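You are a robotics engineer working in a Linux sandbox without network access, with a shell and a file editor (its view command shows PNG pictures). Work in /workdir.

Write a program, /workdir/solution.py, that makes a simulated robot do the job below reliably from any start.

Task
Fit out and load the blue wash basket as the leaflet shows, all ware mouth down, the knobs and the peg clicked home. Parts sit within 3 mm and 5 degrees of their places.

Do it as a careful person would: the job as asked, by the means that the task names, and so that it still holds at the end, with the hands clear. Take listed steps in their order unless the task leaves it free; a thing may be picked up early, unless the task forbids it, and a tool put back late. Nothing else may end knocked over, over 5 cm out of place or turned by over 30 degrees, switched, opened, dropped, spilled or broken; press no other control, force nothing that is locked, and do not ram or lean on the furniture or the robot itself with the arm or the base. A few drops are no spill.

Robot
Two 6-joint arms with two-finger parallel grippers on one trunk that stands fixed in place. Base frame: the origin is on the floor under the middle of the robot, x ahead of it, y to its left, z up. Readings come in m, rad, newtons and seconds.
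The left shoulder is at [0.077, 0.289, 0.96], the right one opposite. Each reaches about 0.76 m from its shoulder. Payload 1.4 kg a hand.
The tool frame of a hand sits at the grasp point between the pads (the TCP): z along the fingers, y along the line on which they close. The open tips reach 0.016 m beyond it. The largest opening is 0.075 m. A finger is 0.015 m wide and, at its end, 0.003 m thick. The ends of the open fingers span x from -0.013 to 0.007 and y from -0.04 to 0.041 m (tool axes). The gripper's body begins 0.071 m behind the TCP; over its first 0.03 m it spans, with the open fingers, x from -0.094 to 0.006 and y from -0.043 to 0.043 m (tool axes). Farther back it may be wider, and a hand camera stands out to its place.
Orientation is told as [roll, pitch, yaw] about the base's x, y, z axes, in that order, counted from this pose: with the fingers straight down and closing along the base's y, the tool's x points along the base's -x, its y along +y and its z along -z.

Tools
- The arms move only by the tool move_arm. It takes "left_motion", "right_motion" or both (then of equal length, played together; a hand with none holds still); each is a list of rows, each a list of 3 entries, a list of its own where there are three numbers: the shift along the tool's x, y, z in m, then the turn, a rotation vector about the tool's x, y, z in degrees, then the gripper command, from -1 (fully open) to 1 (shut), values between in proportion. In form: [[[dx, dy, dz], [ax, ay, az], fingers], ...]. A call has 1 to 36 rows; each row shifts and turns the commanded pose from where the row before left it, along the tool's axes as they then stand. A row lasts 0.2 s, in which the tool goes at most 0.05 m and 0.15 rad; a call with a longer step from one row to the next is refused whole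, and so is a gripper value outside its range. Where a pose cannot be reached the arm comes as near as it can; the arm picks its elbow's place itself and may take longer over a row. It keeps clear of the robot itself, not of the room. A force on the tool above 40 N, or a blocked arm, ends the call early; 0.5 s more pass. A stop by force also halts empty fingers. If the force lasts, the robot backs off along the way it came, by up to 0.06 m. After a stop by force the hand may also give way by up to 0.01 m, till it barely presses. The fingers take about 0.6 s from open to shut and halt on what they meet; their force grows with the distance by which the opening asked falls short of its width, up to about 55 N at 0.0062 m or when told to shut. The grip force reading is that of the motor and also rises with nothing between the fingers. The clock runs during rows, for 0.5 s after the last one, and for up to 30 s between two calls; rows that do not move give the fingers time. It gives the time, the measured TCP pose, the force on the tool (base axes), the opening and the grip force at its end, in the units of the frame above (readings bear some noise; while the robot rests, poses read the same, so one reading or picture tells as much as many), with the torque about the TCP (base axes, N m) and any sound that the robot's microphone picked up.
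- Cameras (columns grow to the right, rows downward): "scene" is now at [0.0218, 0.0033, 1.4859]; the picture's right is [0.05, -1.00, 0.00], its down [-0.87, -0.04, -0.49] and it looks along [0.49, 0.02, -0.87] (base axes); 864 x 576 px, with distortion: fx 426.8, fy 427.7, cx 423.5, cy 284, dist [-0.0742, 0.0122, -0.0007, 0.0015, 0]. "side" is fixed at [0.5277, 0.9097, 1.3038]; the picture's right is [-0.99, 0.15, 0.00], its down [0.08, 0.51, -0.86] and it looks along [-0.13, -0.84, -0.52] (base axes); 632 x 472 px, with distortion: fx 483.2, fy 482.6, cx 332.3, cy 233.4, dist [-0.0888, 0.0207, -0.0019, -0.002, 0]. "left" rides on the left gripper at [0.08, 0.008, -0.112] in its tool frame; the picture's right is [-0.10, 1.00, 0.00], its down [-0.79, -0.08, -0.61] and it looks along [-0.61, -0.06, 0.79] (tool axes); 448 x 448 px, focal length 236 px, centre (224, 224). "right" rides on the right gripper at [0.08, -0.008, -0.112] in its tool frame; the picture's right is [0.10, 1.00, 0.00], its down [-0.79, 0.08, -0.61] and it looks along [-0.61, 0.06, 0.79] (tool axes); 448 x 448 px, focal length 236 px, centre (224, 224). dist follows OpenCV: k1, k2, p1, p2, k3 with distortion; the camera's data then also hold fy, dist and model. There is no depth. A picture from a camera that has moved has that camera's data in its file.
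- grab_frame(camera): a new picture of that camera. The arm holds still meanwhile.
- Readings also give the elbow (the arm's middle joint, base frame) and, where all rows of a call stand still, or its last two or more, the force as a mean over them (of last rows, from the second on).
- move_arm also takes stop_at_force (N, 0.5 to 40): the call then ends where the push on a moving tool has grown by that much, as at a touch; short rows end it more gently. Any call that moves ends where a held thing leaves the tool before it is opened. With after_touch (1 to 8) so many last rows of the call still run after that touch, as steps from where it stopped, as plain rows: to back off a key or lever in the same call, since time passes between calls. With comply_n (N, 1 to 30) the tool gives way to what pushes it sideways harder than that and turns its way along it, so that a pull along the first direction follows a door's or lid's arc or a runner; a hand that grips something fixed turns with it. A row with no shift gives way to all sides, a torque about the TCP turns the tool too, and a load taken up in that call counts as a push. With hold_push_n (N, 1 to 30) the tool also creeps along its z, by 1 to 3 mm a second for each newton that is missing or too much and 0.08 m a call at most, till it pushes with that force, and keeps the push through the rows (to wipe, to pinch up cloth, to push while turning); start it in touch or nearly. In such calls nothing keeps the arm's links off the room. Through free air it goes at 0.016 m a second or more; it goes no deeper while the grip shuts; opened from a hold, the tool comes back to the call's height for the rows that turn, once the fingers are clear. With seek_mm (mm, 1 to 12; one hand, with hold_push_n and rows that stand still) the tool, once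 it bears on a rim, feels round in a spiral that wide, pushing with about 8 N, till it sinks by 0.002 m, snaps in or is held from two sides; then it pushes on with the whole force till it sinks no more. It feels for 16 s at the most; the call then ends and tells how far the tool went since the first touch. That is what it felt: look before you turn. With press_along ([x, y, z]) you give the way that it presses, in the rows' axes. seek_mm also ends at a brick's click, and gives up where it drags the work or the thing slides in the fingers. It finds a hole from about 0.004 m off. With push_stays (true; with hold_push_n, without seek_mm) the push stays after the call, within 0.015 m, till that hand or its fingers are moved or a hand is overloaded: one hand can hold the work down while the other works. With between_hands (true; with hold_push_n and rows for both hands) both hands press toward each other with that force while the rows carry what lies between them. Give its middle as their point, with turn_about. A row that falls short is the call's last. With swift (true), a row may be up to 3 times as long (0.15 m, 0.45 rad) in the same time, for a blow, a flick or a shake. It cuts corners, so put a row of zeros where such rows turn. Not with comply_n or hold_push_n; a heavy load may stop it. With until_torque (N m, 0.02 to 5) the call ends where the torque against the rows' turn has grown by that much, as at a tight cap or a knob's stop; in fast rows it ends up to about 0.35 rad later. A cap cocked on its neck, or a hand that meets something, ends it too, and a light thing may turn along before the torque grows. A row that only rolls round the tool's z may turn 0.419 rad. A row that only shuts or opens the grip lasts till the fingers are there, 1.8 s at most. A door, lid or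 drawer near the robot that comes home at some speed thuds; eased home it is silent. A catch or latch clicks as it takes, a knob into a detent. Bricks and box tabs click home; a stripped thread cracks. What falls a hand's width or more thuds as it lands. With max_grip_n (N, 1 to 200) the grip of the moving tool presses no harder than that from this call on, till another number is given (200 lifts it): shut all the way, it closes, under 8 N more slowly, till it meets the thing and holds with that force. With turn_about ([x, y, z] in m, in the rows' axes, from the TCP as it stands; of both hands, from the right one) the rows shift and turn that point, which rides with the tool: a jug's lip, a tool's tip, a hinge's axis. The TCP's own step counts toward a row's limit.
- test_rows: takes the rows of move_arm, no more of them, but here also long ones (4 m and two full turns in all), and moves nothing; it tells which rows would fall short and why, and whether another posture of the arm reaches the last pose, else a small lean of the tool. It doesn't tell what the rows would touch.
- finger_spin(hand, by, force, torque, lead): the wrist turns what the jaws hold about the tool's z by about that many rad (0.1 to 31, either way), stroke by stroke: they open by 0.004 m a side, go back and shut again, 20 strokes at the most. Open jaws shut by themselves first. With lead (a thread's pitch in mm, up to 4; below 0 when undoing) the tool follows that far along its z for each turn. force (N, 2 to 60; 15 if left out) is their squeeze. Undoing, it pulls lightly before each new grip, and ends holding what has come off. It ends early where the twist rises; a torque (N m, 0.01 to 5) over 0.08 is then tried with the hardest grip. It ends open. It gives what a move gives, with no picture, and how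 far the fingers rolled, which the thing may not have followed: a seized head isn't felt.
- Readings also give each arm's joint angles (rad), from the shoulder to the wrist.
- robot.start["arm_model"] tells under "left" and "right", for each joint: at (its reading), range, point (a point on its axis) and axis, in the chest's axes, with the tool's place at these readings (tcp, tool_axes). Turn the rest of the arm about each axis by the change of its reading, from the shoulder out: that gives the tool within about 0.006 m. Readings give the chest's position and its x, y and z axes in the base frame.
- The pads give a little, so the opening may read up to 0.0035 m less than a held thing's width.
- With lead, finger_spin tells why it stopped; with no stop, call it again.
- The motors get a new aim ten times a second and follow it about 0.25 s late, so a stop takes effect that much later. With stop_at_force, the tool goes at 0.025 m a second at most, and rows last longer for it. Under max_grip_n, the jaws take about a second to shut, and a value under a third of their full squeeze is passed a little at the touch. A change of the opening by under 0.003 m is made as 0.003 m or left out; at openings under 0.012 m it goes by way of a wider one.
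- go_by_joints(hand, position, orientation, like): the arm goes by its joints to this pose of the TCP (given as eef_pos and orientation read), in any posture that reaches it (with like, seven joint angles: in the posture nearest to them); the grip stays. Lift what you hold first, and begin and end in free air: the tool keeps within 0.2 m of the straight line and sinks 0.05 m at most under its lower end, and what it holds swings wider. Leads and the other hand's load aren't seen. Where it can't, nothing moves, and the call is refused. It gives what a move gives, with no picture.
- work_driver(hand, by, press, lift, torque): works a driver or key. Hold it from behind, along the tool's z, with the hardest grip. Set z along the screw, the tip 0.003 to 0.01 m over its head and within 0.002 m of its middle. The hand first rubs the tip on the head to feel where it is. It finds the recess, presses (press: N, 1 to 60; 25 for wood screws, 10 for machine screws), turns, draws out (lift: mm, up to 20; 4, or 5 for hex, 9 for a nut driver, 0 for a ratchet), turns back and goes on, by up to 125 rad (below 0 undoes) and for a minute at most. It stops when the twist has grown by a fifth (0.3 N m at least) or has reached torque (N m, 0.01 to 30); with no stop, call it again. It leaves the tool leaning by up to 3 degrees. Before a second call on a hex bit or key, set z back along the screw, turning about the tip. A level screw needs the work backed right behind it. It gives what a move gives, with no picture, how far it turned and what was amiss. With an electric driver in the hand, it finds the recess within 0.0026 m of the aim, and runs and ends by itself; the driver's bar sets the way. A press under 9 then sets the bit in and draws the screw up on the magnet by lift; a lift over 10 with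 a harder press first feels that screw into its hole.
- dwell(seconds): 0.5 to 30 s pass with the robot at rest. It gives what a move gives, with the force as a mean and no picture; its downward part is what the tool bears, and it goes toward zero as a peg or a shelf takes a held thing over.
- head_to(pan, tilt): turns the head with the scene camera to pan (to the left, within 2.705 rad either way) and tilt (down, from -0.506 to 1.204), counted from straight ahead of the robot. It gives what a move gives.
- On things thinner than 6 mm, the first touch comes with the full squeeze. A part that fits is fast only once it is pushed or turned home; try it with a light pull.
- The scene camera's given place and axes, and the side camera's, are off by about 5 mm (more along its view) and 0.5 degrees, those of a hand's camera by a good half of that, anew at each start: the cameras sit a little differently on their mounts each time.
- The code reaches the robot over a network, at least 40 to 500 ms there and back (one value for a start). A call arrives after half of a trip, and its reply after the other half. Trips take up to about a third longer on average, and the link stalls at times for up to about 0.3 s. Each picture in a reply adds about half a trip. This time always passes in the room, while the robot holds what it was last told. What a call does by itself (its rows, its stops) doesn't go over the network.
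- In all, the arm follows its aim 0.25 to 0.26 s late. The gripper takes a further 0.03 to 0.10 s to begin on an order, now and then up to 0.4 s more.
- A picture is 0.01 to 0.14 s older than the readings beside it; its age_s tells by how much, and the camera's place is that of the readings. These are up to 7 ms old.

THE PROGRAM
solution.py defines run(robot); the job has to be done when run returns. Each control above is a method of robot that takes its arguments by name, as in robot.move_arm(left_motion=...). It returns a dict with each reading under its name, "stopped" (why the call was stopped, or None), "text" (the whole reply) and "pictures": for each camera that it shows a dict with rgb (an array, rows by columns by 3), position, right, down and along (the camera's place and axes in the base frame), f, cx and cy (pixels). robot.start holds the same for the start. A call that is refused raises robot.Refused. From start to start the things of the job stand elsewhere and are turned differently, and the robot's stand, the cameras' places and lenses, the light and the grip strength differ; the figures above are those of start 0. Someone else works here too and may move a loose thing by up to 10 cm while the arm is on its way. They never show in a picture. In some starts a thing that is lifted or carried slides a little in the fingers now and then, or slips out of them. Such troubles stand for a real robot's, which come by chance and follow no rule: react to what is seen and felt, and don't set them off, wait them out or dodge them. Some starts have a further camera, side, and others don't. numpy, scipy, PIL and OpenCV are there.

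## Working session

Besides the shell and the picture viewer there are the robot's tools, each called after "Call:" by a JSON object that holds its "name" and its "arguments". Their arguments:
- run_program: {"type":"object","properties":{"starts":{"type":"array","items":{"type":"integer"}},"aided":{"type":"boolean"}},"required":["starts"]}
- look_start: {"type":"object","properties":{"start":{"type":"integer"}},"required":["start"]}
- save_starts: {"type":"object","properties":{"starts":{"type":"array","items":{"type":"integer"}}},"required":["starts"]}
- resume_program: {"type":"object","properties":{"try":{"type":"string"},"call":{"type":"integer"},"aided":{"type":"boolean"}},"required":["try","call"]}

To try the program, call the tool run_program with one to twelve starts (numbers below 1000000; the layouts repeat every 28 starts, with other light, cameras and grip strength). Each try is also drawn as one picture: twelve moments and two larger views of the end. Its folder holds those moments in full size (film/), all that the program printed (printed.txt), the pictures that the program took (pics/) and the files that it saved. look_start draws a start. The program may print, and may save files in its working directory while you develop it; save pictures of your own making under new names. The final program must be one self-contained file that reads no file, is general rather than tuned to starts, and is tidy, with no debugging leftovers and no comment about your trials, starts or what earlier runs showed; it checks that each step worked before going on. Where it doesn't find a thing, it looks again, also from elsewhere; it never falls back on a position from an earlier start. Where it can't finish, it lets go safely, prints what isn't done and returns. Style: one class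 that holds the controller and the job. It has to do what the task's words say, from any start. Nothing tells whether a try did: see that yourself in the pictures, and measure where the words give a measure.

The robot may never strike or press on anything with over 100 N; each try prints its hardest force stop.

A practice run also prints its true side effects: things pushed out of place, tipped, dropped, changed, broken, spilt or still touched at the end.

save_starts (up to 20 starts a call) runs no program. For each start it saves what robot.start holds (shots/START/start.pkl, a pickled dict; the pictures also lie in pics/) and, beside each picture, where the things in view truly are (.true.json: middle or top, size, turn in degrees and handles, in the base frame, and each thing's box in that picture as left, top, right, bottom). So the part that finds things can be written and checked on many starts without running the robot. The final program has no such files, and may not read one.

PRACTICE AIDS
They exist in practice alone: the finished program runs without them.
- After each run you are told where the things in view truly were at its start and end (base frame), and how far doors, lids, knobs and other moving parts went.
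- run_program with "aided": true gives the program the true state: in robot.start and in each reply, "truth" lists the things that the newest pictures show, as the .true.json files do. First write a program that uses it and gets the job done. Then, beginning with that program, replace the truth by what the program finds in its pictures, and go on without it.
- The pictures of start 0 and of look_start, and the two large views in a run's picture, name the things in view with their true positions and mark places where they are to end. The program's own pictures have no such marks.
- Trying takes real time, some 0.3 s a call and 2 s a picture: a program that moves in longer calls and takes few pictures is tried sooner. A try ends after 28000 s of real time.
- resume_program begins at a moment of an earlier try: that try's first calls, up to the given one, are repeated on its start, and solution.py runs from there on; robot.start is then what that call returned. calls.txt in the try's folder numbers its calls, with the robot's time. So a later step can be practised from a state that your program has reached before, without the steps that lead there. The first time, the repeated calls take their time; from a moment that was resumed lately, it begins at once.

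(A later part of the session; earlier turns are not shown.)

Call:
{"name": "run_program", "arguments": {"starts": [29,36,30,31,32,37]}}

```text
start 29: the program ran to its end; ended at 690 s after 414 calls; force stops 0; side effects: none; picture: runs/013_start29/film.png
truly, at the start (base frame, m): wash basket middle [0.516, -0.012, 0.789], turned 89.0 degrees; lower divider middle [0.366, 0.321, 0.767], turned -92.0 degrees; upper divider middle [0.434, 0.319, 0.767], turned -92.0 degrees; lower divider middle [0.4, 0.32, 0.767], turned -92.0 degrees; upper divider middle [0.468, 0.318, 0.767], turned -92.0 degrees; sauce pot middle [0.535, -0.311, 0.779], turned -92.0 degrees; sauce pot middle [0.454, -0.225, 0.779], turned -92.0 degrees; sauce pot middle [0.615, -0.396, 0.779], turned -92.0 degrees; tasting cup middle [0.449, -0.391, 0.781], turned -92.0 degrees; tasting cup middle [0.62, -0.23, 0.781], turned -92.0 degrees; tasting cup middle [0.452, -0.308, 0.781], turned -92.0 degrees; milk pot middle [0.532, -0.394, 0.779], turned -92.0 degrees; milk pot middle [0.537, -0.228, 0.779], turned -92.0 degrees; milk pot middle [0.618, -0.313, 0.779], turned -92.0 degrees; hold-down grid middle [0.607, 0.364, 0.761], turned 82.0 degrees; lock knob middle [0.311, -0.197, 0.75], turned -31.0 degrees
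truly, at the end (base frame, m): wash basket middle [0.387, 0.007, 0.789], turned -88.0 degrees; lower divider middle [0.43, 0.01, 0.767], turned 92.0 degrees; upper divider middle [0.434, 0.319, 0.767], turned -92.0 degrees; lower divider middle [0.364, 0.007, 0.767], turned 92.0 degrees; upper divider middle [0.468, 0.318, 0.767], turned -92.0 degrees; sauce pot middle [0.535, -0.311, 0.779], turned -92.0 degrees; sauce pot middle [0.454, -0.225, 0.779], turned -92.0 degrees; sauce pot middle [0.615, -0.396, 0.779], turned -92.0 degrees; tasting cup middle [0.449, -0.391, 0.781], turned -92.0 degrees; tasting cup middle [0.62, -0.23, 0.781], turned -92.0 degrees; tasting cup middle [0.452, -0.308, 0.781], turned -92.0 degrees; milk pot middle [0.532, -0.394, 0.779], turned -92.0 degrees; milk pot middle [0.537, -0.228, 0.779], turned -92.0 degrees; milk pot middle [0.618, -0.313, 0.779], turned -92.0 degrees; hold-down grid middle [0.607, 0.364, 0.761], turned 82.0 degrees; lock knob middle [0.311, -0.197, 0.75], turned -31.0 degrees
Not done: 1 x lower divider
Not done: 2 x upper divider
Not done: 3 x sauce pot
Not done: 3 x tasting cup
Not done: 3 x milk pot
Not done: 1 x grid
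Not done: 2 x knob
cpu 64 calls 414

start 36: the program ran to its end; ended at 514 s after 254 calls; force stops 0; side effects: none; picture: runs/013_start36/film.png
truly, at the start (base frame, m): wash basket middle [0.539, 0.132, 0.789], turned 169.0 degrees; lower divider middle [0.4, 0.445, 0.767], turned -90.0 degrees; upper divider middle [0.468, 0.445, 0.767], turned -90.0 degrees; lower divider middle [0.434, 0.445, 0.767], turned -90.0 degrees; upper divider middle [0.502, 0.445, 0.767], turned -90.0 degrees; sauce pot middle [0.565, -0.162, 0.779], turned -89.0 degrees; sauce pot middle [0.481, -0.08, 0.779], turned -89.0 degrees; sauce pot middle [0.649, -0.244, 0.779], turned -89.0 degrees; tasting cup middle [0.483, -0.246, 0.781], turned -89.0 degrees; tasting cup middle [0.647, -0.078, 0.781], turned -89.0 degrees; tasting cup middle [0.482, -0.163, 0.781], turned -89.0 degrees; milk pot middle [0.566, -0.245, 0.779], turned -89.0 degrees; milk pot middle [0.564, -0.079, 0.779], turned -89.0 degrees; milk pot middle [0.648, -0.161, 0.779], turned -89.0 degrees; hold-down grid middle [0.655, 0.483, 0.761], turned 171.0 degrees; lock knob middle [0.378, -0.053, 0.758], turned -122.0 degrees
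truly, at the end (base frame, m): wash basket middle [0.427, 0.108, 0.789], turned -96.0 degrees; lower divider middle [0.4, 0.445, 0.767], turned -90.0 degrees; upper divider middle [0.468, 0.445, 0.767], turned -90.0 degrees; lower divider middle [0.434, 0.445, 0.767], turned -90.0 degrees; upper divider middle [0.502, 0.445, 0.767], turned -90.0 degrees; sauce pot middle [0.565, -0.162, 0.779], turned -89.0 degrees; sauce pot middle [0.481, -0.08, 0.779], turned -89.0 degrees; sauce pot middle [0.649, -0.244, 0.779], turned -89.0 degrees; tasting cup middle [0.483, -0.246, 0.781], turned -89.0 degrees; tasting cup middle [0.647, -0.078, 0.781], turned -89.0 degrees; tasting cup middle [0.482, -0.163, 0.781], turned -89.0 degrees; milk pot middle [0.566, -0.245, 0.779], turned -89.0 degrees; milk pot middle [0.564, -0.079, 0.779], turned -89.0 degrees; milk pot middle [0.648, -0.161, 0.779], turned -89.0 degrees; hold-down grid middle [0.655, 0.483, 0.761], turned 171.0 degrees; lock knob middle [0.378, -0.053, 0.758], turned -122.0 degrees
Not done: 1 x peg
Not done: 2 x lower divider
Not done: 2 x upper divider
Not done: 3 x sauce pot
Not done: 3 x tasting cup
Not done: 3 x milk pot
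Not done: 1 x grid
Not done: 2 x knob
cpu 57 calls 254

start 30: the program ran to its end; ended at 296 s after 126 calls; force stops 0; side effects: wb peg on the floor; picture: runs/013_start30/film.png
truly, at the start (base frame, m): wash basket middle [0.504, 0.142, 0.789], turned 178.0 degrees; lower divider middle [0.415, 0.485, 0.767], turned -91.0 degrees; upper divider middle [0.483, 0.484, 0.767], turned -91.0 degrees; lower divider middle [0.449, 0.484, 0.767], turned -91.0 degrees; upper divider middle [0.517, 0.483, 0.767], turned -91.0 degrees; sauce pot middle [0.568, -0.16, 0.779], turned -90.0 degrees; sauce pot middle [0.485, -0.077, 0.779], turned -90.0 degrees; sauce pot middle [0.651, -0.243, 0.779], turned -90.0 degrees; tasting cup middle [0.485, -0.243, 0.781], turned -90.0 degrees; tasting cup middle [0.651, -0.077, 0.781], turned -90.0 degrees; tasting cup middle [0.485, -0.16, 0.781], turned -90.0 degrees; milk pot middle [0.568, -0.243, 0.779], turned -90.0 degrees; milk pot middle [0.568, -0.077, 0.779], turned -90.0 degrees; milk pot middle [0.651, -0.16, 0.779], turned -90.0 degrees; hold-down grid middle [0.63, 0.482, 0.761], turned -91.0 degrees; lock knob middle [0.407, -0.02, 0.75], turned -8.0 degrees
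truly, at the end (base frame, m): wash basket middle [0.43, 0.137, 0.789], turned -92.0 degrees; lower divider middle [0.415, 0.485, 0.767], turned -91.0 degrees; upper divider middle [0.483, 0.484, 0.767], turned -91.0 degrees; lower divider middle [0.449, 0.484, 0.767], turned -91.0 degrees; upper divider middle [0.517, 0.483, 0.767], turned -91.0 degrees; sauce pot middle [0.568, -0.16, 0.779], turned -90.0 degrees; sauce pot middle [0.485, -0.077, 0.779], turned -90.0 degrees; sauce pot middle [0.651, -0.243, 0.779], turned -90.0 degrees; tasting cup middle [0.49, -0.241, 0.781], turned -90.0 degrees; tasting cup middle [0.651, -0.077, 0.781], turned -90.0 degrees; tasting cup middle [0.485, -0.16, 0.781], turned -90.0 degrees; milk pot middle [0.568, -0.243, 0.779], turned -90.0 degrees; milk pot middle [0.568, -0.077, 0.779], turned -90.0 degrees; milk pot middle [0.651, -0.16, 0.779], turned -90.0 degrees; hold-down grid middle [0.63, 0.482, 0.761], turned -91.0 degrees; lock knob middle [0.407, -0.02, 0.75], turned -8.0 degrees
Not done: 1 x peg
Not done: 2 x lower divider
Not done: 2 x upper divider
Not done: 3 x sauce pot
Not done: 3 x tasting cup
Not done: 3 x milk pot
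Not done: 1 x grid
Not done: 2 x knob
cpu 58 calls 126

start 31: the program ran to its end; ended at 287 s after 180 calls; force stops 0; side effects: wb peg is still touched; picture: runs/013_start31/film.png
truly, at the start (base frame, m): wash basket middle [0.504, 0.067, 0.789], turned 4.0 degrees; lower divider middle [0.45, 0.345, 0.767], turned -90.0 degrees; upper divider middle [0.518, 0.345, 0.767], turned -90.0 degrees; lower divider middle [0.484, 0.345, 0.767], turned -90.0 degrees; upper divider middle [0.552, 0.345, 0.767], turned -90.0 degrees; sauce pot middle [0.623, -0.247, 0.779], turned -90.0 degrees; sauce pot middle [0.54, -0.164, 0.779], turned -90.0 degrees; sauce pot middle [0.706, -0.33, 0.779], turned -90.0 degrees; tasting cup middle [0.54, -0.33, 0.781], turned -90.0 degrees; tasting cup middle [0.706, -0.164, 0.781], turned -90.0 degrees; tasting cup middle [0.54, -0.247, 0.781], turned -90.0 degrees; milk pot middle [0.623, -0.33, 0.779], turned -90.0 degrees; milk pot middle [0.623, -0.164, 0.779], turned -90.0 degrees; milk pot middle [0.706, -0.247, 0.779], turned -90.0 degrees; hold-down grid middle [0.683, 0.424, 0.761], turned -77.0 degrees; lock knob middle [0.453, -0.137, 0.758], turned -14.0 degrees
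truly, at the end (base frame, m): wash basket middle [0.491, 0.023, 0.789], turned -88.0 degrees; lower divider middle [0.45, 0.345, 0.767], turned -90.0 degrees; upper divider middle [0.518, 0.345, 0.767], turned -90.0 degrees; lower divider middle [0.484, 0.345, 0.767], turned -90.0 degrees; upper divider middle [0.552, 0.345, 0.767], turned -90.0 degrees; sauce pot middle [0.623, -0.247, 0.779], turned -90.0 degrees; sauce pot middle [0.54, -0.164, 0.779], turned -90.0 degrees; sauce pot middle [0.706, -0.33, 0.779], turned -90.0 degrees; tasting cup middle [0.54, -0.33, 0.781], turned -90.0 degrees; tasting cup middle [0.706, -0.164, 0.781], turned -90.0 degrees; tasting cup middle [0.54, -0.247, 0.781], turned -90.0 degrees; milk pot middle [0.623, -0.33, 0.779], turned -90.0 degrees; milk pot middle [0.623, -0.164, 0.779], turned -90.0 degrees; milk pot middle [0.706, -0.247, 0.779], turned -90.0 degrees; hold-down grid middle [0.683, 0.424, 0.761], turned -77.0 degrees; lock knob middle [0.453, -0.137, 0.758], turned -14.0 degrees
Not done: 1 x peg
Not done: 2 x lower divider
Not done: 2 x upper divider
Not done: 3 x sauce pot
Not done: 3 x tasting cup
Not done: 3 x milk pot
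Not done: 1 x grid
Not done: 2 x knob
cpu 29 calls 180

start 32: the program ran to its end; ended at 286 s after 123 calls; force stops 0; side effects: none; picture: runs/013_start32/film.png
truly, at the start (base frame, m): wash basket middle [0.493, 0.07, 0.789], turned -90.0 degrees; lower divider middle [0.349, 0.424, 0.767], turned -93.0 degrees; upper divider middle [0.417, 0.42, 0.767], turned -93.0 degrees; lower divider middle [0.383, 0.422, 0.767], turned -93.0 degrees; upper divider middle [0.451, 0.418, 0.767], turned -93.0 degrees; sauce pot middle [0.518, -0.21, 0.779], turned -90.0 degrees; sauce pot middle [0.435, -0.127, 0.779], turned -90.0 degrees; sauce pot middle [0.601, -0.293, 0.779], turned -90.0 degrees; tasting cup middle [0.435, -0.293, 0.781], turned -90.0 degrees; tasting cup middle [0.601, -0.127, 0.781], turned -90.0 degrees; tasting cup middle [0.435, -0.21, 0.781], turned -90.0 degrees; milk pot middle [0.518, -0.293, 0.779], turned -90.0 degrees; milk pot middle [0.518, -0.127, 0.779], turned -90.0 degrees; milk pot middle [0.601, -0.21, 0.779], turned -90.0 degrees; hold-down grid middle [0.564, 0.411, 0.761], turned -93.0 degrees; lock knob middle [0.33, -0.07, 0.75], turned -86.0 degrees
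truly, at the end (base frame, m): wash basket middle [0.396, 0.064, 0.789], turned -90.0 degrees; lower divider middle [0.349, 0.424, 0.767], turned -93.0 degrees; upper divider middle [0.417, 0.42, 0.767], turned -93.0 degrees; lower divider middle [0.383, 0.422, 0.767], turned -93.0 degrees; upper divider middle [0.451, 0.418, 0.767], turned -93.0 degrees; sauce pot middle [0.518, -0.21, 0.779], turned -90.0 degrees; sauce pot middle [0.435, -0.127, 0.779], turned -90.0 degrees; sauce pot middle [0.601, -0.293, 0.779], turned -90.0 degrees; tasting cup middle [0.435, -0.293, 0.781], turned -90.0 degrees; tasting cup middle [0.601, -0.127, 0.781], turned -90.0 degrees; tasting cup middle [0.435, -0.21, 0.781], turned -90.0 degrees; milk pot middle [0.518, -0.293, 0.779], turned -90.0 degrees; milk pot middle [0.518, -0.127, 0.779], turned -90.0 degrees; milk pot middle [0.601, -0.21, 0.779], turned -90.0 degrees; hold-down grid middle [0.564, 0.411, 0.761], turned -93.0 degrees; lock knob middle [0.33, -0.07, 0.75], turned -86.0 degrees
Not done: 1 x peg
Not done: 2 x lower divider
Not done: 2 x upper divider
Not done: 3 x sauce pot
Not done: 3 x tasting cup
Not done: 3 x milk pot
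Not done: 1 x grid
Not done: 2 x knob
cpu 69 calls 123

start 37: the program ran to its end; ended at 303 s after 143 calls; force stops 0; side effects: wb peg on the floor; picture: runs/013_start37/film.png
truly, at the start (base frame, m): wash basket middle [0.463, 0.037, 0.789], turned -177.0 degrees; lower divider middle [0.413, 0.355, 0.767], turned -91.0 degrees; upper divider middle [0.481, 0.355, 0.767], turned -91.0 degrees; lower divider middle [0.447, 0.355, 0.767], turned -91.0 degrees; upper divider middle [0.515, 0.354, 0.767], turned -91.0 degrees; sauce pot middle [0.568, -0.26, 0.779], turned -90.0 degrees; sauce pot middle [0.485, -0.177, 0.779], turned -90.0 degrees; sauce pot middle [0.651, -0.343, 0.779], turned -90.0 degrees; tasting cup middle [0.485, -0.343, 0.781], turned -90.0 degrees; tasting cup middle [0.651, -0.177, 0.781], turned -90.0 degrees; tasting cup middle [0.485, -0.26, 0.781], turned -90.0 degrees; milk pot middle [0.568, -0.343, 0.779], turned -90.0 degrees; milk pot middle [0.568, -0.177, 0.779], turned -90.0 degrees; milk pot middle [0.651, -0.26, 0.779], turned -90.0 degrees; hold-down grid middle [0.696, 0.368, 0.761], turned 178.0 degrees; lock knob middle [0.41, -0.177, 0.758], turned -90.0 degrees
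truly, at the end (base frame, m): wash basket middle [0.434, 0.01, 0.789], turned -90.0 degrees; lower divider middle [0.413, 0.355, 0.767], turned -91.0 degrees; upper divider middle [0.481, 0.355, 0.767], turned -91.0 degrees; lower divider middle [0.447, 0.355, 0.767], turned -91.0 degrees; upper divider middle [0.515, 0.354, 0.767], turned -91.0 degrees; sauce pot middle [0.568, -0.26, 0.779], turned -90.0 degrees; sauce pot middle [0.485, -0.177, 0.779], turned -90.0 degrees; sauce pot middle [0.651, -0.343, 0.779], turned -90.0 degrees; tasting cup middle [0.485, -0.343, 0.781], turned -90.0 degrees; tasting cup middle [0.651, -0.177, 0.781], turned -90.0 degrees; tasting cup middle [0.485, -0.26, 0.781], turned -90.0 degrees; milk pot middle [0.568, -0.343, 0.779], turned -90.0 degrees; milk pot middle [0.568, -0.177, 0.779], turned -90.0 degrees; milk pot middle [0.651, -0.26, 0.779], turned -90.0 degrees; hold-down grid middle [0.696, 0.368, 0.761], turned 178.0 degrees; lock knob middle [0.41, -0.177, 0.758], turned -90.0 degrees
Not done: 1 x peg
Not done: 2 x lower divider
Not done: 2 x upper divider
Not done: 3 x sauce pot
Not done: 3 x tasting cup
Not done: 3 x milk pot
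Not done: 1 x grid
Not done: 2 x knob
cpu 55 calls 143
```

```bash
cd /workdir; for s in 29 36; do echo == $s; grep -v '   g \|   B \|   P ' runs/013_start$s/dbg.txt | cut -c1-170; done
```

```text
== 29
4|10 survey True [502 -13 740] ax[  0   0 100] 89 17
4|10    grid [604 363 761] ax[  0   0 100]
4|10    knob [ 361 -340  758] ax[  0   0 100]
4|10    knob [ 307 -197  750] ax[  0   0 100]
4|10    peg [ 368 -387  772] ax[  0   0 100]
14|43 calibrate left True [-0.7  0.3  0.1 -0.2 -2.4  2.3] [-6.2  5.6 -1.1] [-0.   0.2 -1.3]
26|72 drag True 45 [443   3 740] ax[  0   0 100] -37 goal [402  -1 740] ax[  0   0 100]
37|93 drag True 14 [404   6 740] ax[  0   0 100] -89 goal [402  -1 740] ax[  0   0 100]
48|125 calibrate right True [-0.2 -0.1  0.4 -4.7  1.8 -1. ] [-25.5   3.8   2.8] [1.6 3.  0.7]
52|137  examine peg True [ 365 -392  772] ax[ -1   4 100] 
52|137 PLAN peg [ 365 -392  772] ax[ -1   4 100] right tilt -0 w20 cost 2 -> place [294   3 796] ax[  0   0 100] t3
62|158  pick True open 19.9 F 34
79|192   SOUND heard: snap
82|197  put True
85|199 CHECK peg True [-1.1  0.9 -0.7] turn 1.3
85|199 PLAN lower divider [365 322 767] ax[  0   0 100] left tilt -0 w3 cost 1 -> place [436   7 766] ax[  0   0 100] t0
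95|220  pick True open 2.3 F 23
117|263  put True
120|266 CHECK lower divider False [ 0.2 -0.   4.2] turn 0.8
120|266 PLAN lower divider [437   5 771] ax[  1   0 100] left tilt -0 w3 cost 1 -> place [437   5 766] ax[  0   0 100] t0
128|279  pick True open 2.3 F 19
147|306  put True
149|306 CHECK lower divider False [0.1 0.1 3.6] turn 1.3
149|306 PLAN lower divider [436   6 770] ax[  2   0 100] left tilt -0 w3 cost 1 -> place [436   6 766] ax[  0   0 100] t0
158|320  pick True open 2.3 F 28
177|346  put True
179|346 CHECK lower divider False [ 0.3 -0.1  3.3] turn 1.0
179|346 PLAN lower divider [435   5 770] ax[  2   0 100] left tilt -0 w3 cost 1 -> place [435   5 766] ax[  0   0 100] t0
189|360  pick True open 2.5 F 18
221|403  put True
223|403 CHECK lower divider False [ 0.2 -0.2  2.8] turn 0.7
223|403 PLAN lower divider [434   6 769] ax[  1  -1 100] left tilt -0 w3 cost 1 -> place [434   6 766] ax[  0   0 100] t0
234|420  pick True open 2.7 F 16
253|448  put True
255|448 CHECK lower divider False [ 0.3 -0.4  2.4] turn 0.9
255|448 PLAN lower divider [432   6 769] ax[  2   0 100] left tilt -0 w3 cost 1 -> place [432   6 766] ax[  0   0 100] t0
266|464  pick True open 2.5 F 25
282|487  put True
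284|487 CHECK lower divider True [ 0.  -0.6  2.1] turn 0.9
284|487 PLAN lower divider [399 321 767] ax[  0   0 100] left tilt -0 w3 cost 1 -> place [366   4 766] ax[  0   0 100] t0
298|514  pick True open 2.5 F 24
321|558  put True
323|558 CHECK lower divider False [ 4.8 -1.   2.8] turn 0.5
323|558 PLAN lower divider [364  -1 769] ax[  1   0 100] left tilt -0 w3 cost 0 -> place [365   4 766] ax[  0   0 100] t0
334|574  pick True open 2.5 F 26
353|601  put True
355|601 CHECK lower divider False [ 3.7 -1.2  2.7] turn 0.9
355|601 PLAN lower divider [361   0 769] ax[  1   1 100] left tilt -0 w3 cost 0 -> place [362   3 766] ax[  0   0 100] t0
366|618  pick True open 2.5 F 26
382|642  put True
384|642 CHECK lower divider False [ 3.9 -1.5  2.9] turn 0.6
384|642 PLAN lower divider [359   0 769] ax[  1   1 100] left tilt -0 w3 cost 0 -> place [361   4 766] ax[  0   0 100] t0
395|658  pick True open 2.5 F 24
410|680  put True
412|680 CHECK lower divider False [ 4.1 -1.4  2.6] turn 0.5
== 36
4|10 survey True [533 125 740] ax[  0   0 100] 169 17
4|10    grid [652 484 761] ax[  0   0 100]
4|10    knob [ 375 -122  758] ax[  0   0 100]
4|10    knob [380 -49 750] ax[  0   0 100]
4|10    peg [ 404 -239  772] ax[  0   0 100]
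14|45 calibrate left True [ 0.3 -0.4  1.2 -1.4  1.8  1.1] [-5.3  1.6  2.3] [-0.2 -4.   1.9]
26|76 drag True 35 [447 106 740] ax[  0   0 100] -90 goal [433 104 740] ax[  0   0 100]
37|94 drag True 1 [441 106 740] ax[  0   0 100] -89 goal [433 104 740] ax[  0   0 100]
48|124 calibrate right True [-0.   0.1  0.4 -0.8  0.6  1.7] [-6.9  1.  -1.3] [ 2.3 -1.3 -3.2]
52|136  examine peg True [ 403 -246  770] ax[ -6   7 100] 
52|136 PLAN peg [ 403 -246  770] ax[ -6   7 100] right tilt 10 w20 cost 3 -> place [330 104 796] ax[  0   0 100] t3
62|158  pick True open 19.7 F 37
101|224  put True
103|224 CHECK peg False [-0.6  1.8  6.5] turn 0.1
103|224 PLAN peg [332 106 802] ax[  0   0 100] left tilt -0 w20 cost 1 -> place [330 105 796] ax[  0   0 100] t2
115|252  pick True open 19.7 F 36
137|290  put True
139|290 CHECK peg False [1.  3.  2.8] turn 0.2
139|290 PLAN peg [324 103 798] ax[  0   0 100] left tilt -0 w20 cost 2 -> place [321 104 796] ax[  0   0 100] t2
148|306  pick True open 19.7 F 34
169|339  put True
171|339 CHECK peg False [-0.1  1.   2.1] turn 1.3
171|339 PLAN peg [316 104 798] ax[  0   2 100] left tilt -0 w20 cost 2 -> place [315 104 796] ax[  0   0 100] t2
180|355  pick True open 19.7 F 35
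202|390  put True
207|392  examine peg False [300 123  55] ax[  0   0 100] 
207|392 CHECK peg False [299.9 234.3   0. ] turn 0.0
211|403  search peg True ['[347 128 758] ax[   0    0 -100]']
215|414  examine peg False [347 128 758] ax[   0    0 -100] 
228|441  search peg True ['[321 153 766] ax[-11 -12  99]']
233|459  examine peg False [321 153 766] ax[-11 -12  99] 
249|497  search peg True ['[318 111 765] ax[ 10 -32  94]']
253|507  examine peg False [318 111 765] ax[ 10 -32  94] 
```

```bash
cd /workdir && for s in 30 31 32 37; do echo == $s; grep -v '   g \|   B \|   P \|calibr\|knob\|grid\|drag' runs/013_start$s/dbg.txt | cut -c1-170; done
```

```text
== 30
4|8 survey True [507 140 740] ax[  0   0 100] 177 17
4|8    peg [ 413 -197  758] ax[   0    0 -100]
41|101  examine peg True [ 419 -206  755] ax[ 57 -71 -42] 
41|101 PLAN peg [ 419 -206  755] ax[ 57 -71 -42] right tilt 105 w20 cost 23 -> stage [ 423 -179  758] ax[  0 100   0] t18
49|136  pick True open 19.7 F 33
65|162  put True
67|162 CHECK peg False [0.7 1.4 2.1] turn 0.1
67|162 PLAN peg [ 424 -177  760] ax[  0 100   0] left tilt -43 w20 cost 8 -> place [332 147 796] ax[  0   0 100] t16
78|200  pick True open 19.7 F 33
96|233   SOUND heard: thud
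96|233  put True
104|246  examine peg False [333 145 796] ax[  0   0 100] 
104|246 CHECK peg False [1.2 3.5 0. ] turn 0.0
125|290  search peg False []
== 31
4|8 survey True [496  75 740] ax[  0   0 100] 4 17
4|8    peg [ 414 -340  766] ax[ -1  -1 100]
41|102  examine peg True [ 407 -343  751] ax[-97  22  14] 
41|102 PLAN peg [ 407 -343  751] ax[-97  22  14] right tilt -35 w20 cost 6 -> place [384  19 796] ax[  0   0 100] t2
51|121  pick True open 19.6 F 39
178|276  put False
== 32
4|9 survey True [500  64 740] ax[  0   0 100] -90 17
4|9    peg [ 337 -271  773] ax[  0   1 100]
41|105  examine peg True [ 338 -274  759] ax[76 62 21] 
41|105 PLAN peg [ 338 -274  759] ax[76 62 21] right tilt -0 w35 cost 17 -> stage [ 368 -165  758] ax[-87  50   0] t22
49|143  pick True open 31.3 F 35
62|165  put True
64|165 CHECK peg False [6.5 2.6 0.1] turn 14.9
64|165 PLAN peg [ 375 -163  758] ax[-71  71   0] left tilt -35 w20 cost 8 -> place [293  61 796] ax[  0   0 100] t18
75|202  pick True open 19.7 F 36
96|238   SOUND heard: thud
96|238  put True
101|240  examine peg False [282  56  55] ax[  0   0 100] 
101|240 CHECK peg False [282.5 167.3   0. ] turn 0.0
122|281  search peg False []
== 37
4|8 survey True [467  23 740] ax[  0   0 100] -177 17
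4|8    peg [ 422 -309  772] ax[  0   0 100]
41|104  examine peg True [ 418 -316  760] ax[-92  34  21] 
41|104 PLAN peg [ 418 -316  760] ax[-92  34  21] right tilt -20 w20 cost 11 -> place [339   7 796] ax[  0   0 100] t19
49|139  pick True open 19.5 F 36
73|183  put True
81|197  examine peg True [404  33 768] ax[-28 -38  88] 
81|197 CHECK peg False [-26.7  70.1 -27.2] turn 28.1
81|197 PLAN peg [404  33 768] ax[-28 -38  88] right tilt -10 w20 cost 2 -> place [335   5 796] ax[  0   0 100] t3
89|214  pick True open 17.2 F 34
115|252   SOUND heard: thud
116|254   SOUND heard: thud
116|254  put True
121|256  examine peg False [311   7  55] ax[  0   0 100] 
121|256 CHECK peg False [310.6 119.    0. ] turn 0.0
142|297  search peg False []
```

```bash
cd /workdir && awk -F'|' '$1>=52 && $1<=85' runs/013_start29/dbg.txt | cut -c1-150; python3 - <<'E'
import pickle
L=pickle.load(open('runs/013_start29/log.pkl','rb'))
print(L[79][2]['text'])
E
```

```text
52|137  examine peg True [ 365 -392  772] ax[ -1   4 100] 
52|137 PLAN peg [ 365 -392  772] ax[ -1   4 100] right tilt -0 w20 cost 2 -> place [294   3 796] ax[  0   0 100] t3
55|148    P r peg table True 0.98 n47 s-0.3 [-0.7 -1.3 -0.1][-0.1 -0.5  0.9]
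56|150     g True [-1.1  0.6 -0.9][ 0.2  0.5 -0.2] z62.9 [-0.2 -0.6  0.9]
57|151     g True [-1.6  0.4 -1.9][0.1 0.3 0.1] z62.0 [ 0.7 -0.7  0.1]
58|153     g True [-0.3 -0.5  1.3][-0.2 -0.1  0. ] z65.1 [ 0.1  0.3 -0.6]
59|154     g True [-1.7  0.4 -0.4][-0.   0.1 -0.3] z41.4 [ 0.3 -0.3  0.9]
61|158     g True [ 0.3  0.1 -0.1][ 0.  -0.1 -0.1] z90.1 [-0.5  0.6  0.5]
62|158    P r peg right True 0.75 n43 s-0.4 [ 0.7 -0.  -1.8][-2.1 -3.3  0.4]
62|158  pick True open 19.9 F 34
64|165    P r peg right True 0.43 n24 s-0.1 [ 0.2  0.2 -0.2][ 0.3 -0.4 -0.1]
64|165    B r True 0.54 0.43 n366 [1.3 0.5 0.3][-0.  -0.1 -0.1]
67|171    B l False 0.20 0.38 n163 [0. 0. 0.][-0. -0. -0.]
68|174     g True [0.9 1.1 0.4][ 0.2 -0.1 -0.2] z88.5 [0.3 0.  0.4]
69|175     g True [-0.4 -0.4  0.9][-0.2  0.2 -0.1] z89.0 [-0.4 -0.2  0.4]
70|175    P r peg right True 0.46 n25 s0.0 [ 0.1 -0.1 -0.1][-0.1  0.3 -0. ]
70|175    B r True 0.54 0.39 n326 [ 0.2 -0.1 -0.5][-0.1 -0.  -0.1]
71|177     g True [0.7 0.9 0.3][0.1 0.1 0.1] z85.5 [0.3 0.2 0.1]
72|178     g True [-0.1  0.4 -0.3][-0.  -0.   0.1] z84.9 [ 0.4  0.7 -0.8]
73|180     g True [1.9 1.6 2.8][ 0.3 -0.4 -0.2] z75.0 [1.1 1.2 1.9]
74|182     g True [ 2.2  1.9 10. ][ 0.7 -0.5  0.2] z71.2 [ 1.  -0.5  6.5]
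75|183     g True [ 2.2  1.8 16. ][ 0.7 -0.5 -0.1] z70.2 [0.3 0.2 8.9]
76|185     g True [ 2.1  1.6 24.7][ 0.7 -0.6 -0.1] z69.0 [ 1.8 -0.3 10.8]
77|187     g True [ 2.   1.8 33.9][ 0.7 -0.6 -0.1] z68.1 [-0.3 -1.2 15. ]
78|190     g True [ 1.9  1.7 43.1][ 0.7 -0.6 -0.1] z67.3 [ 0.4  0.1 19.4]
79|192   SOUND heard: snap
79|192     g True [ 1.5  1.7 49. ][ 0.5 -0.4  0.3] z63.2 [-1.  -1.5 22.7]
82|197     g True [ 0.9  1.  -0.5][-0.  0. -0.] z114.0 [ 0.2  0.1 -1.1]
82|197  put True
84|199    B l False 0.21 0.41 n180 [0. 0. 0.][0. 0. 0.]
85|199    B r True 0.61 0.48 n472 [ 0.3 -0.7 -0.2][ 0.  0. -0.]
85|199    P r peg basket True 0.87 n61 s-0.2 [ 0.3 -0.3 -0.7][-1.2 -0.2 -0. ]
85|199 CHECK peg True [-1.1  0.9 -0.7] turn 1.3
85|199 PLAN lower divider [365 322 767] ax[  0   0 100] left tilt -0 w3 cost 1 -> place [436   7 766] ax[  0   0 100] t0
clock: 192.3
left_eef_pos: [0.213, 0.166, 0.9778]
left_orientation: [0.066, -0.623, -0.773]
left_wrist_force: [0.4, -0.1, 0.9]
left_ft_torque: [0.01, 0.04, -0.02]
left_grip_width: 0.075
left_finger_force: 0.2
left_joint angles: [0.773, -0.703, 0.0, 2.368, 0.853, 1.637, 0.0]
left_elbow: [-0.0481, 0.4052, 1.1608]
right_eef_pos: [0.2992, -0.0081, 0.8071]
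right_orientation: [-0.004, 0.148, 0.535]
right_wrist_force: [-1.0, -1.5, 22.7]
right_ft_torque: [0.1, -0.26, -0.03]
right_grip_width: 0.0197
right_finger_force: 33.0
right_joint angles: [0.833, 0.855, 0.0, 1.342, 1.087, 1.531, 0.297]
right_elbow: [0.2081, -0.1378, 1.1328]
right joints allow a turn about the tool's z of: [1.745, -2.443]
chest position: [-0.0003, -0.0001, 0.96]
chest axes: [[1.0, 0.0, 0.0002], [0.0, 1.0, 0.0], [-0.0002, 0.0, 1.0]]
head pan, tilt: [0.099, 1.0]
heard: snap
```

```bash
cd /workdir && awk -F'|' '$1>=62 && $1<=103' runs/013_start36/dbg.txt | cut -c1-150; ls runs/013_start36/ | tr '\n' ' ' | cut -c1-900
```

```text
62|158    P r peg right True 0.70 n37 s-0.2 [ 0.5 -0.3 -0.8][-1.9 -2.8 -0. ]
62|158  pick True open 19.7 F 37
64|164    P r peg right True 0.40 n20 s-0.1 [ 0.1  0.1 -0.1][-0.  -0.1 -0.1]
64|164    B r True 0.75 0.57 n553 [ 0.6 -1.2 -0.9][-0.1 -0.2 -0.1]
67|170    B l True 0.35 0.52 n279 [-1.2  0.4  0.9][-0.1 -0.1 -0.1]
67|170    P l peg right False 0.25 n5 s-0.0 [0. 0. 0.][0. 0. 0.]
68|173     g True [1.3 2.7 4.7][ 0.8 -0.7  0.1] z92.2 [1.3 0.1 0.1]
69|174     g True [-0.   1.1  2.2][ 0.3 -0.2  0.1] z89.8 [-0.7 -1.1  0.7]
70|176     g True [0.1 0.9 1.9][ 0.3 -0.2  0.1] z89.4 [-0.2 -0.2  0.9]
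71|177     g True [-1.4 -1.2 -3.1][-0.4  0.3  0.1] z84.5 [-0.9 -1.1  0.6]
72|177    P r peg right True 0.44 n23 s-0.0 [ 0.1 -0.  -0. ][-0.1 -0.  -0.1]
72|177    B r True 0.73 0.57 n510 [0.7 0.3 0.2][ 0.1 -0.1 -0. ]
73|179     g True [-0.1 -0.7 -1.9][-0.3  0.1 -0. ] z82.6 [1.1 0.6 0. ]
74|180     g True [-0.5 -1.4 -1.4][-0.2  0.1 -0. ] z83.1 [0.4 1.2 0.2]
75|181     g True [-0.2 -0.7  0.2][-0.2  0.1 -0. ] z84.7 [-0.8 -1.  -0.2]
76|183     g True [-1.1 -1.5  5.4][-0.3  0.3 -0. ] z77.0 [0.3 0.3 3.4]
77|185     g True [ 0.3 -0.8 -2.5][-0.2  0.1 -0.1] z87.1 [-0.2  0.  -0.3]
78|186     g True [ 0.9 -0.   0.7][-0.  -0.2 -0. ] z88.3 [ 1.4  1.  -0.6]
79|187     g True [-0.   0.2 -0.2][0.1 0.  0. ] z87.4 [-0.8  0.   0.1]
80|187    P r peg right True 0.48 n24 s0.0 [-0.   0.1  0. ][-0.1 -0.1 -0. ]
80|187    B r True 0.75 0.58 n534 [ 0.3 -0.2  0.1][ 0. -0. -0.]
81|187    B l True 0.33 0.47 n240 [-0.9  0.2  0.3][-0. -0.  0.]
81|187    P l peg right True 0.43 n9 s-0.1 [-0.2 -0.2  4. ][ 0.  -0.3  0. ]
81|187    P r peg right True 0.44 n20 s0.1 [-1.7 -0.6 -0.8][ 0.7 -1.8  0. ]
82|191     g True [ 0.5 -0.1 -2.4][-0.2  0.2  0.2] z78.9 [-1.8 -2.3  0.2]
83|193     g True [1.  0.2 5.5][ 0.2 -0.1  0. ] z73.8 [0.7 0.3 1.3]
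84|194     g True [1.8 1.5 3. ][ 0.4 -0.3 -0.2] z89.3 [-0.3  0.4 -0.7]
85|196     g True [0.8 1.3 1.3][ 0.5 -0.3 -0.2] z82.7 [-0.5 -0.4 -0.1]
86|197     g True [-0.  -0.8 -2.5][-0.3  0.1 -0.2] z78.8 [-1.3 -0.8  0.9]
87|198     g True [0.5 0.1 1.1][-0.1  0.  -0.1] z82.4 [-1.1 -1.2 -1.7]
88|200     g True [-0.4  0.   6. ][ 0.4 -0.  -0.1] z74.3 [0.3 0.7 0. ]
89|202     g True [ 0.6  0.4 -1.3][ 0.3 -0.1 -0.1] z85.1 [-0.3 -1.5  0.4]
90|203     g True [ 1.2 -0.3  2.2][ 0.3 -0.1 -0.3] z83.6 [1.3 0.  0.6]
91|204     g True [-0.7  0.2  0.6][ 0.  -0.2  0.2] z82.0 [ 0.5  0.6 -0.4]
92|206     g True [-0.1 -1.2  4.3][-0.1 -0.1  0.1] z72.6 [0.5 1.1 5.3]
93|208     g True [ 0.2  0.1 14. ][ 0.5 -0.1  0. ] z71.3 [ 0.2 -0.5  7.2]
94|210     g True [ 0.5 -0.1 20.7][ 0.5 -0.3 -0.1] z71.1 [ 0.4 -0.3  9.3]
95|212     g True [ 0.2 -0.5 28.5][ 0.8 -0.5 -0.1] z68.9 [-0.1 -0.3 11.8]
96|214     g True [ 0.2 -0.2 38.5][ 0.8 -0.5 -0.1] z68.9 [ 0.  -2.9 14.1]
97|216     g True [-0.  -0.  47.7][ 0.9 -0.6 -0.1] z68.0 [-1.7 -2.8 16.3]
98|219     g True [ 0.   0.1 57.6][ 0.9 -0.6  0.3] z68.0 [-1.8 -3.2 20.2]
101|224     g True [-0.8 -1.2 -6.7][-0.3  0.2  0.1] z114.0 [-1.  -0.7  0. ]
101|224  put True
102|224    B l True 0.31 0.48 n253 [-0.3 -0.2  0.4][-0.  0. -0.]
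103|224    B r True 0.76 0.58 n637 [ 0.8 -0.4  0.1][-0.   0.  -0.1]
103|224    P l peg basket True 0.75 n31 s-0.2 [ 8.2 -3.4  2.2][-0.2  0.  -0. ]
103|224    P r peg basket True 0.81 n56 s-0.0 [-6.5  3.5  4.3][0.3 0.  0. ]
103|224 CHECK peg False [-0.6  1.8  6.5] turn 0.1
103|224 PLAN peg [332 106 802] ax[  0   0 100] left tilt -0 w20 cost 1 -> place [330 105 796] ax[  0   0 100] t2
calls.txt dbg.txt film film.png log.pkl o0055_Pr.jpg o0062_Pr.jpg o0064_Pr.jpg o0067_Bl.jpg o0067_Pl.jpg o0072_Pr.jpg o0080_Pr.jpg o0081_Bl.jpg o0081_Pl.jpg o0081_Pr.jpg o0102_Bl.jpg o0103_Pl.jpg o0103_Pr.jpg o0107_Pl.jpg o0115_Pl.jpg o0117_Pl.jpg o0120_Pr.jpg o0124_Pl.jpg o0139_Pl.jpg o0139_Pr.jpg o0142_Pl.jpg o0148_Pl.jpg o0150_Pl.jpg o0151_Pr.jpg o0156_Pl.jpg o0171_Pl.jpg o0171_Pr.jpg o0174_Pl.jpg o0180_Pl.jpg o0182_Pl.jpg o0183_Pr.jpg o0188_Pl.jpg o0204_Pl.jpg pics printed.txt solution.py st0048.pkl st0103.pkl st0139.pkl st0171.pkl st0207.pkl st0215.pkl st0233.pkl st0253.pkl 
```

```bash
cd /workdir && awk -F'|' '$1>=78 && $1<=97' runs/013_start30/dbg.txt | cut -c1-130; echo; awk -F'|' '$1>=75 && $1<=97' runs/013_start32/dbg.txt | cut -c1-130; ls runs/013_start30 | tr '\n' ' '
```

```text
78|200    P l peg left True 0.47 n21 s-0.0 [0.  1.  3.3][-0.1  0.  -0.2]
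78|200  pick True open 19.7 F 33
80|207    P l peg left True 0.78 n36 s0.4 [-0.2  0.7  0.6][-0.6  0.6  0. ]
80|207    B l True 0.89 0.79 n704 [ 1.6 -0.4 -1.3][ 0.  -0.5  0.2]
83|213    B r False 0.56 0.57 n22 [0. 0. 0.][-0.  0.  0.]
84|214     g True [ 0.4  0.1 -1. ][-0.2  0.2  0.3] z82.9 [-0.2  1.6  0.3]
85|214    P l peg left True 0.77 n35 s0.2 [-0.   0.   0.3][-0.3  0.  -0.1]
85|214    B l True 0.89 0.78 n676 [ 0.9  1.6 -0.2][ 0.  -0.1  0.3]
86|216     g True [ 0.3 -0.2 -0.9][-0.1  0.  -0.1] z79.7 [-0.2  1.3 -0.4]
87|218     g True [-0.9  0.   0.7][-0.  -0.  -0.2] z68.3 [ 0.1 -0.3  1.5]
88|219     g True [-0.1 -0.6 10.6][ 0.2 -0.1 -0.1] z67.2 [-2.1  0.9  5.1]
89|220     g True [ 0.1 -0.7 17.7][ 0.5  0.1 -0.1] z67.3 [-2.2 -1.   9.5]
90|222     g True [ 0.9 -0.7 28.1][ 1.2  0.4 -0.3] z67.7 [-2.6  0.3 12.8]
91|224     g True [ 2.2 -0.9 38.1][ 1.6  0.2 -0.6] z67.7 [-2.5 -0.9 17.7]
92|227     g True [ 3.  -1.1 48.4][ 2.3  0.2 -1.2] z68.0 [-3.5 -1.6 21.1]
93|229     g True [ 3.6 -1.4 59.4][ 3.   0.6 -1.3] z69.0 [-3.7 -1.4 24.8]
96|233   SOUND heard: thud
96|233     g True [-0.4 -0.6 -2. ][ 0.2  0.1 -0.1] z121.4 [ 1.  -0.5 -1.5]
96|233  put True

75|202    P l peg left False 0.13 n7 s-0.1 [0. 0. 0.][0. 0. 0.]
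75|202  pick True open 19.7 F 36
78|212    P l peg left True 0.66 n36 s-0.4 [ 0.3 -0.1 -1.1][ 0.1  0.1 -0. ]
78|212    B l True 0.61 0.47 n151 [-6.8  2.2  0.1][-0.1 -0.   0.1]
81|217    B r True 0.55 0.55 n455 [ 4.2 -2.3 -0.6][-0.2 -0.  -0. ]
81|217    P r peg left False 0.00 n1 s0.0 [0. 0. 0.][0. 0. 0.]
82|218     g True [-0.6 -0.3 -0.6][-0.2 -0.2 -0.1] z86.7 [-0.5  0.1 -0.7]
83|218    P l peg left True 0.73 n40 s-0.2 [-0.5 -0.4 -3.4][-1.1  3.5  0. ]
83|218    B l True 0.57 0.43 n142 [-5.4  0.7 -0.1][ 0.   0.  -0.3]
84|220     g True [-2.   0.9 -2.8][0.3 0.7 0.2] z85.1 [ 0.9 -0.9 -0.1]
85|221     g True [ 2.6 -2.  -0.2][-0.3 -0.6  0.1] z87.7 [1.2 0.  0.8]
86|222     g True [-0.2  0.1 -0.7][ 0. -0. -0.] z87.2 [ 0.9 -0.7  0. ]
87|224     g True [-1.4  0.8  1.2][ 0.1  0.1 -0.1] z76.2 [0.1 0.3 0.8]
88|225     g True [-2.2 -0.   9.1][-0.3  0.9  0.2] z73.0 [-0.8  1.5  2.3]
89|227     g True [-3.  -0.8 15.9][-0.4  1.3  0.5] z72.8 [-0.2  0.7  6.5]
90|228     g True [-4.7 -2.1 24.4][-0.8  2.1  0.9] z71.4 [ 2.1  2.2 11.1]
91|230     g True [-5.8 -3.  33.5][-1.2  3.4  1.3] z70.5 [ 3.1  2.  13.7]
92|232     g True [-6.  -3.  42.9][-1.4  4.2  2. ] z69.8 [ 3.6  3.1 16.5]
93|235     g True [-15.6  -2.8  50.1][-1.   8.3  3. ] z67.0 [ 1.5  2.6 16. ]
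96|238   SOUND heard: thud
96|238     g True [-0.4  0.5 -1.6][ 0.1 -0.1 -0.1] z119.6 [ 0.4  0.5 -0.5]
96|238  put True
97|238    B r True 0.55 0.61 n499 [ 5.  -0.1 -0. ][-0.  -0.  -0.5]
calls.txt dbg.txt film film.png log.pkl o0044_Pr.jpg o0049_Pr.jpg o0051_Pr.jpg o0054_Pl.jpg o0059_Pr.jpg o0067_Pl.jpg o0067_Pr.jpg o0071_Pl.jpg o0073_Pl.jpg o0078_Pl.jpg o0080_Pl.jpg o0083_Br.jpg o0085_Pl.jpg o0098_Br.jpg o0099_Pl.jpg pics printed.txt solution.py st0037.pkl st0067.pkl st0104.pkl st0125.pkl 
```

```bash
cd /workdir && cat dev/ov.py; awk -F'|' '$1>=49 && $1<=74' runs/013_start37/dbg.txt | cut -c1-130; echo; awk -F'|' '$1>=51 && $1<=75' runs/013_start31/dbg.txt | cut -c1-130
```

```text
import sys,glob,cv2,numpy as np
run,cols,sc=sys.argv[1],int(sys.argv[2]),float(sys.argv[3]); ims=[]
for n in sys.argv[4:]:
    n,*crop=n.split(':'); run,n=n.split('/') if '/' in n else (run,n); tag=n.lstrip('0123456789'); n=int(n[:len(n)-len(tag)])
    f=sorted(glob.glob(f'/workdir/runs/{run}/o{n:04d}_{tag}*.jpg'))[::-1]; im=cv2.imread(f[0])
    if crop: x,y,w,h=map(int,crop[0].split(',')); im=im[y:y+h,x:x+w]
    im=cv2.resize(im,None,fx=sc,fy=sc,interpolation=cv2.INTER_AREA); cv2.putText(im,str(n),(3,14),0,.5,(0,255,255),1); ims.append(im)
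H=max(i.shape[0] for i in ims); W=max(i.shape[1] for i in ims); ims=[cv2.copyMakeBorder(i,0,H-i.shape[0],0,W-i.shape[1],0) for i in ims]
while len(ims)%cols: ims.append(ims[0]*0)
cv2.imwrite('/workdir/v/a.png',np.vstack([np.hstack(ims[i:i+cols]) for i in range(0,len(ims),cols)]))
49|139    P r peg right False 0.11 n14 s-0.1 [0. 0. 0.][0. 0. 0.]
49|139  pick True open 19.5 F 36
51|147    P r peg right True 0.70 n37 s-0.3 [-0.2  0.6 -5.4][ -0.7 -10.3   2. ]
51|147    B r True 0.73 0.62 n253 [ 2.4  0.2 -0.3][ 0.  -0.2 -0.2]
54|152    B l True 0.45 0.58 n382 [-1.4  0.7  0.1][ 0.  -0.1  0.2]
54|152    P l peg right True 0.41 n9 s-0.0 [ 0.3 -0.3  9.1][-0.7 -1.8  1.3]
54|152    P r peg right True 0.66 n35 s-0.4 [-0.7  0.2 -6.9][ 0.9  1.3 -1.6]
55|155     g True [ 16.6  12.7 -12.7][ 3.7 -5.5  0. ] z76.6 [-3.  -1.8  0.3]
56|157     g True [ 20.4  14.1 -14.4][ 4.1 -5.8  0.1] z74.9 [-0.1  0.7 -0.1]
57|158     g True [ 17.5  12.1 -14.2][ 3.7 -5.2  0. ] z75.0 [ 0.9  1.2 -0.9]
58|160     g True [ 17.8  12.4 -15.1][ 3.8 -5.3 -0. ] z74.1 [-0.9 -0.4 -0.2]
59|160    P r peg right True 0.57 n30 s-0.2 [ 0.2  0.2 -1.4][-0.  -0.2  1.1]
59|160    B r True 0.70 0.70 n279 [0.2 0.2 0.1][-0.  0. -0.]
60|162     g True [ 13.3   9.6 -12.1][ 2.7 -4.2  0.3] z75.6 [ 1.5  1.3 -0.2]
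61|163     g True [15.3  9.7 -9.6][ 2.9 -4.5 -0.1] z78.0 [ 1.4  0.7 -1.3]
62|164     g True [ 12.8   8.7 -12.7][ 2.6 -3.8 -0. ] z74.9 [-1.7 -1.2 -0.3]
63|166     g True [ 15.2  10.4 -10.3][ 3.2 -4.5  0.1] z77.4 [1.  0.5 0.2]
64|168     g True [12.1  9.4 -0.7][ 2.9 -3.7 -0.2] z73.9 [3.6 1.1 3.3]
65|169     g True [11.4  9.7  9.7][ 3.  -3.5 -0.3] z73.3 [2.5 0.6 4.3]
66|171     g True [11.1 10.3 16.7][ 3.6 -2.8 -0.9] z73.3 [6.5 0.7 7. ]
67|173     g True [ 9.4  6.9 16.3][ 2.6 -2.1 -0.8] z62.9 [4.8 0.4 6.4]
68|174     g True [ 9.1  6.7 25.3][ 2.8 -1.8 -0.9] z61.9 [ 3.7 -2.   9.1]
69|176     g True [ 8.9  6.7 34.2][ 3.  -1.1 -1.2] z60.8 [ 3.1 -2.5 11.2]
70|179     g True [ 8.3  6.9 42.9][ 3.1 -0.2 -1.9] z59.6 [ 4.5 -2.7 13.8]
73|183     g True [-0.1  0.9  0.6][0.2 0.1 0.2] z113.1 [ 2.5  1.7 -0.1]
73|183  put True
74|183    B l True 0.43 0.54 n382 [ 3.  -0.   0.6][-0.  -0.1 -0.1]

51|121    P r peg right False 0.06 n11 s0.0 [0. 0. 0.][0. 0. 0.]
51|121  pick True open 19.6 F 39
54|131    P r peg right True 0.67 n31 s0.2 [ 1.   0.2 -0.1][-0.1  0.6 -2. ]
54|131    B r True 0.81 0.67 n882 [ 3.2 -0.5 -0. ][ 0.  -0.1 -0.1]
57|136    B l True 0.37 0.55 n327 [0.4 0.6 1. ][-0.  -0.2  0. ]
57|136    P l peg right False 0.21 n7 s0.1 [0. 0. 0.][0. 0. 0.]
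58|138     g True [ 0.6 -1.8 -2. ][ 0.   0.1 -0.3] z86.7 [0.  0.8 0. ]
59|139     g True [-1.  -0.4 -0.4][-0.1  0.2  0. ] z88.3 [-0.2  0.1 -1. ]
60|140     g True [0.3 1.8 2.6][ 0.4 -0.2  0.1] z91.2 [-0.1  0.4 -1.3]
61|141     g True [1.  0.  1.9][ 0.1 -0.2 -0. ] z90.5 [-1.1 -0.7 -0.4]
62|141    P r peg right True 0.68 n32 s0.2 [ 0.2 -0.1  0.3][-0.   0.1 -0.1]
62|141    B r True 0.80 0.65 n858 [-0.9  1.   0. ][0.  0.  0.2]
63|143     g True [0.4 0.9 0.1][ 0.1 -0.2  0.1] z85.5 [0.1 0.3 1.1]
64|144     g True [0.4 0.7 0.1][ 0.2 -0.2 -0.1] z85.5 [ 0.1  0.7 -0.7]
65|145     g True [0.4 0.7 0.2][ 0.2 -0.2 -0. ] z85.5 [1.1 0.8 0.2]
66|146     g True [0.3 0.6 0.2][ 0.2 -0.2  0. ] z85.5 [0.4 1.2 0.5]
67|148     g True [3.2 0.9 9. ][-0.1 -1.6 -0. ] z81.3 [-1.7  0.5  4.2]
68|149     g True [-0.6 -1.4 -1.5][-0.5  0.1  0.2] z88.9 [-0.1  0.8 -0.6]
69|150     g True [ 0.4 -0.   0. ][ 0.1 -0.1 -0. ] z88.4 [-0.3 -0.3  0. ]
70|150    P r peg right True 0.68 n32 s0.1 [ 0.  -0.   0.2][ 0.   0.1 -0.2]
70|150    B r True 0.81 0.67 n860 [ 0.3 -0.3 -0.1][ 0.   0.  -0.1]
71|150    B l True 0.37 0.53 n322 [-0.1  0.2  0.3][ 0.  -0.1  0. ]
71|150    P l peg right False 0.25 n5 s-0.1 [0. 0. 0.][0. 0. 0.]
72|152     g True [ 0.4 -1.   0.4][-0.1 -0.4 -0. ] z85.5 [-0.2  0.3  0.6]
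73|154     g True [ 0.  -0.9  0.3][-0.2 -0.2 -0.2] z85.4 [ 0.4 -1.   1.4]
74|155     g True [-0.1  0.   0.6][-0.1 -0.3 -0. ] z85.7 [ 0.7 -0.1 -1.8]
75|156     g True [ 1.7  0.9 12.3][ 0.1 -1.1 -0.1] z84.4 [-0.8 -0.9  5.3]
```

```bash
cd /workdir && python3 dev/ov.py 013_start30 3 1.0 78:250,0,400,330 85:250,0,400,330 013_start32/75:250,0,400,330 83:250,0,400,330 013_start37/49:250,0,400,330 59:250,0,400,330 013_start31/51:250,0,400,330 62:250,0,400,330 013_start29/70:250,0,400,330
```

```text
(no output)
```

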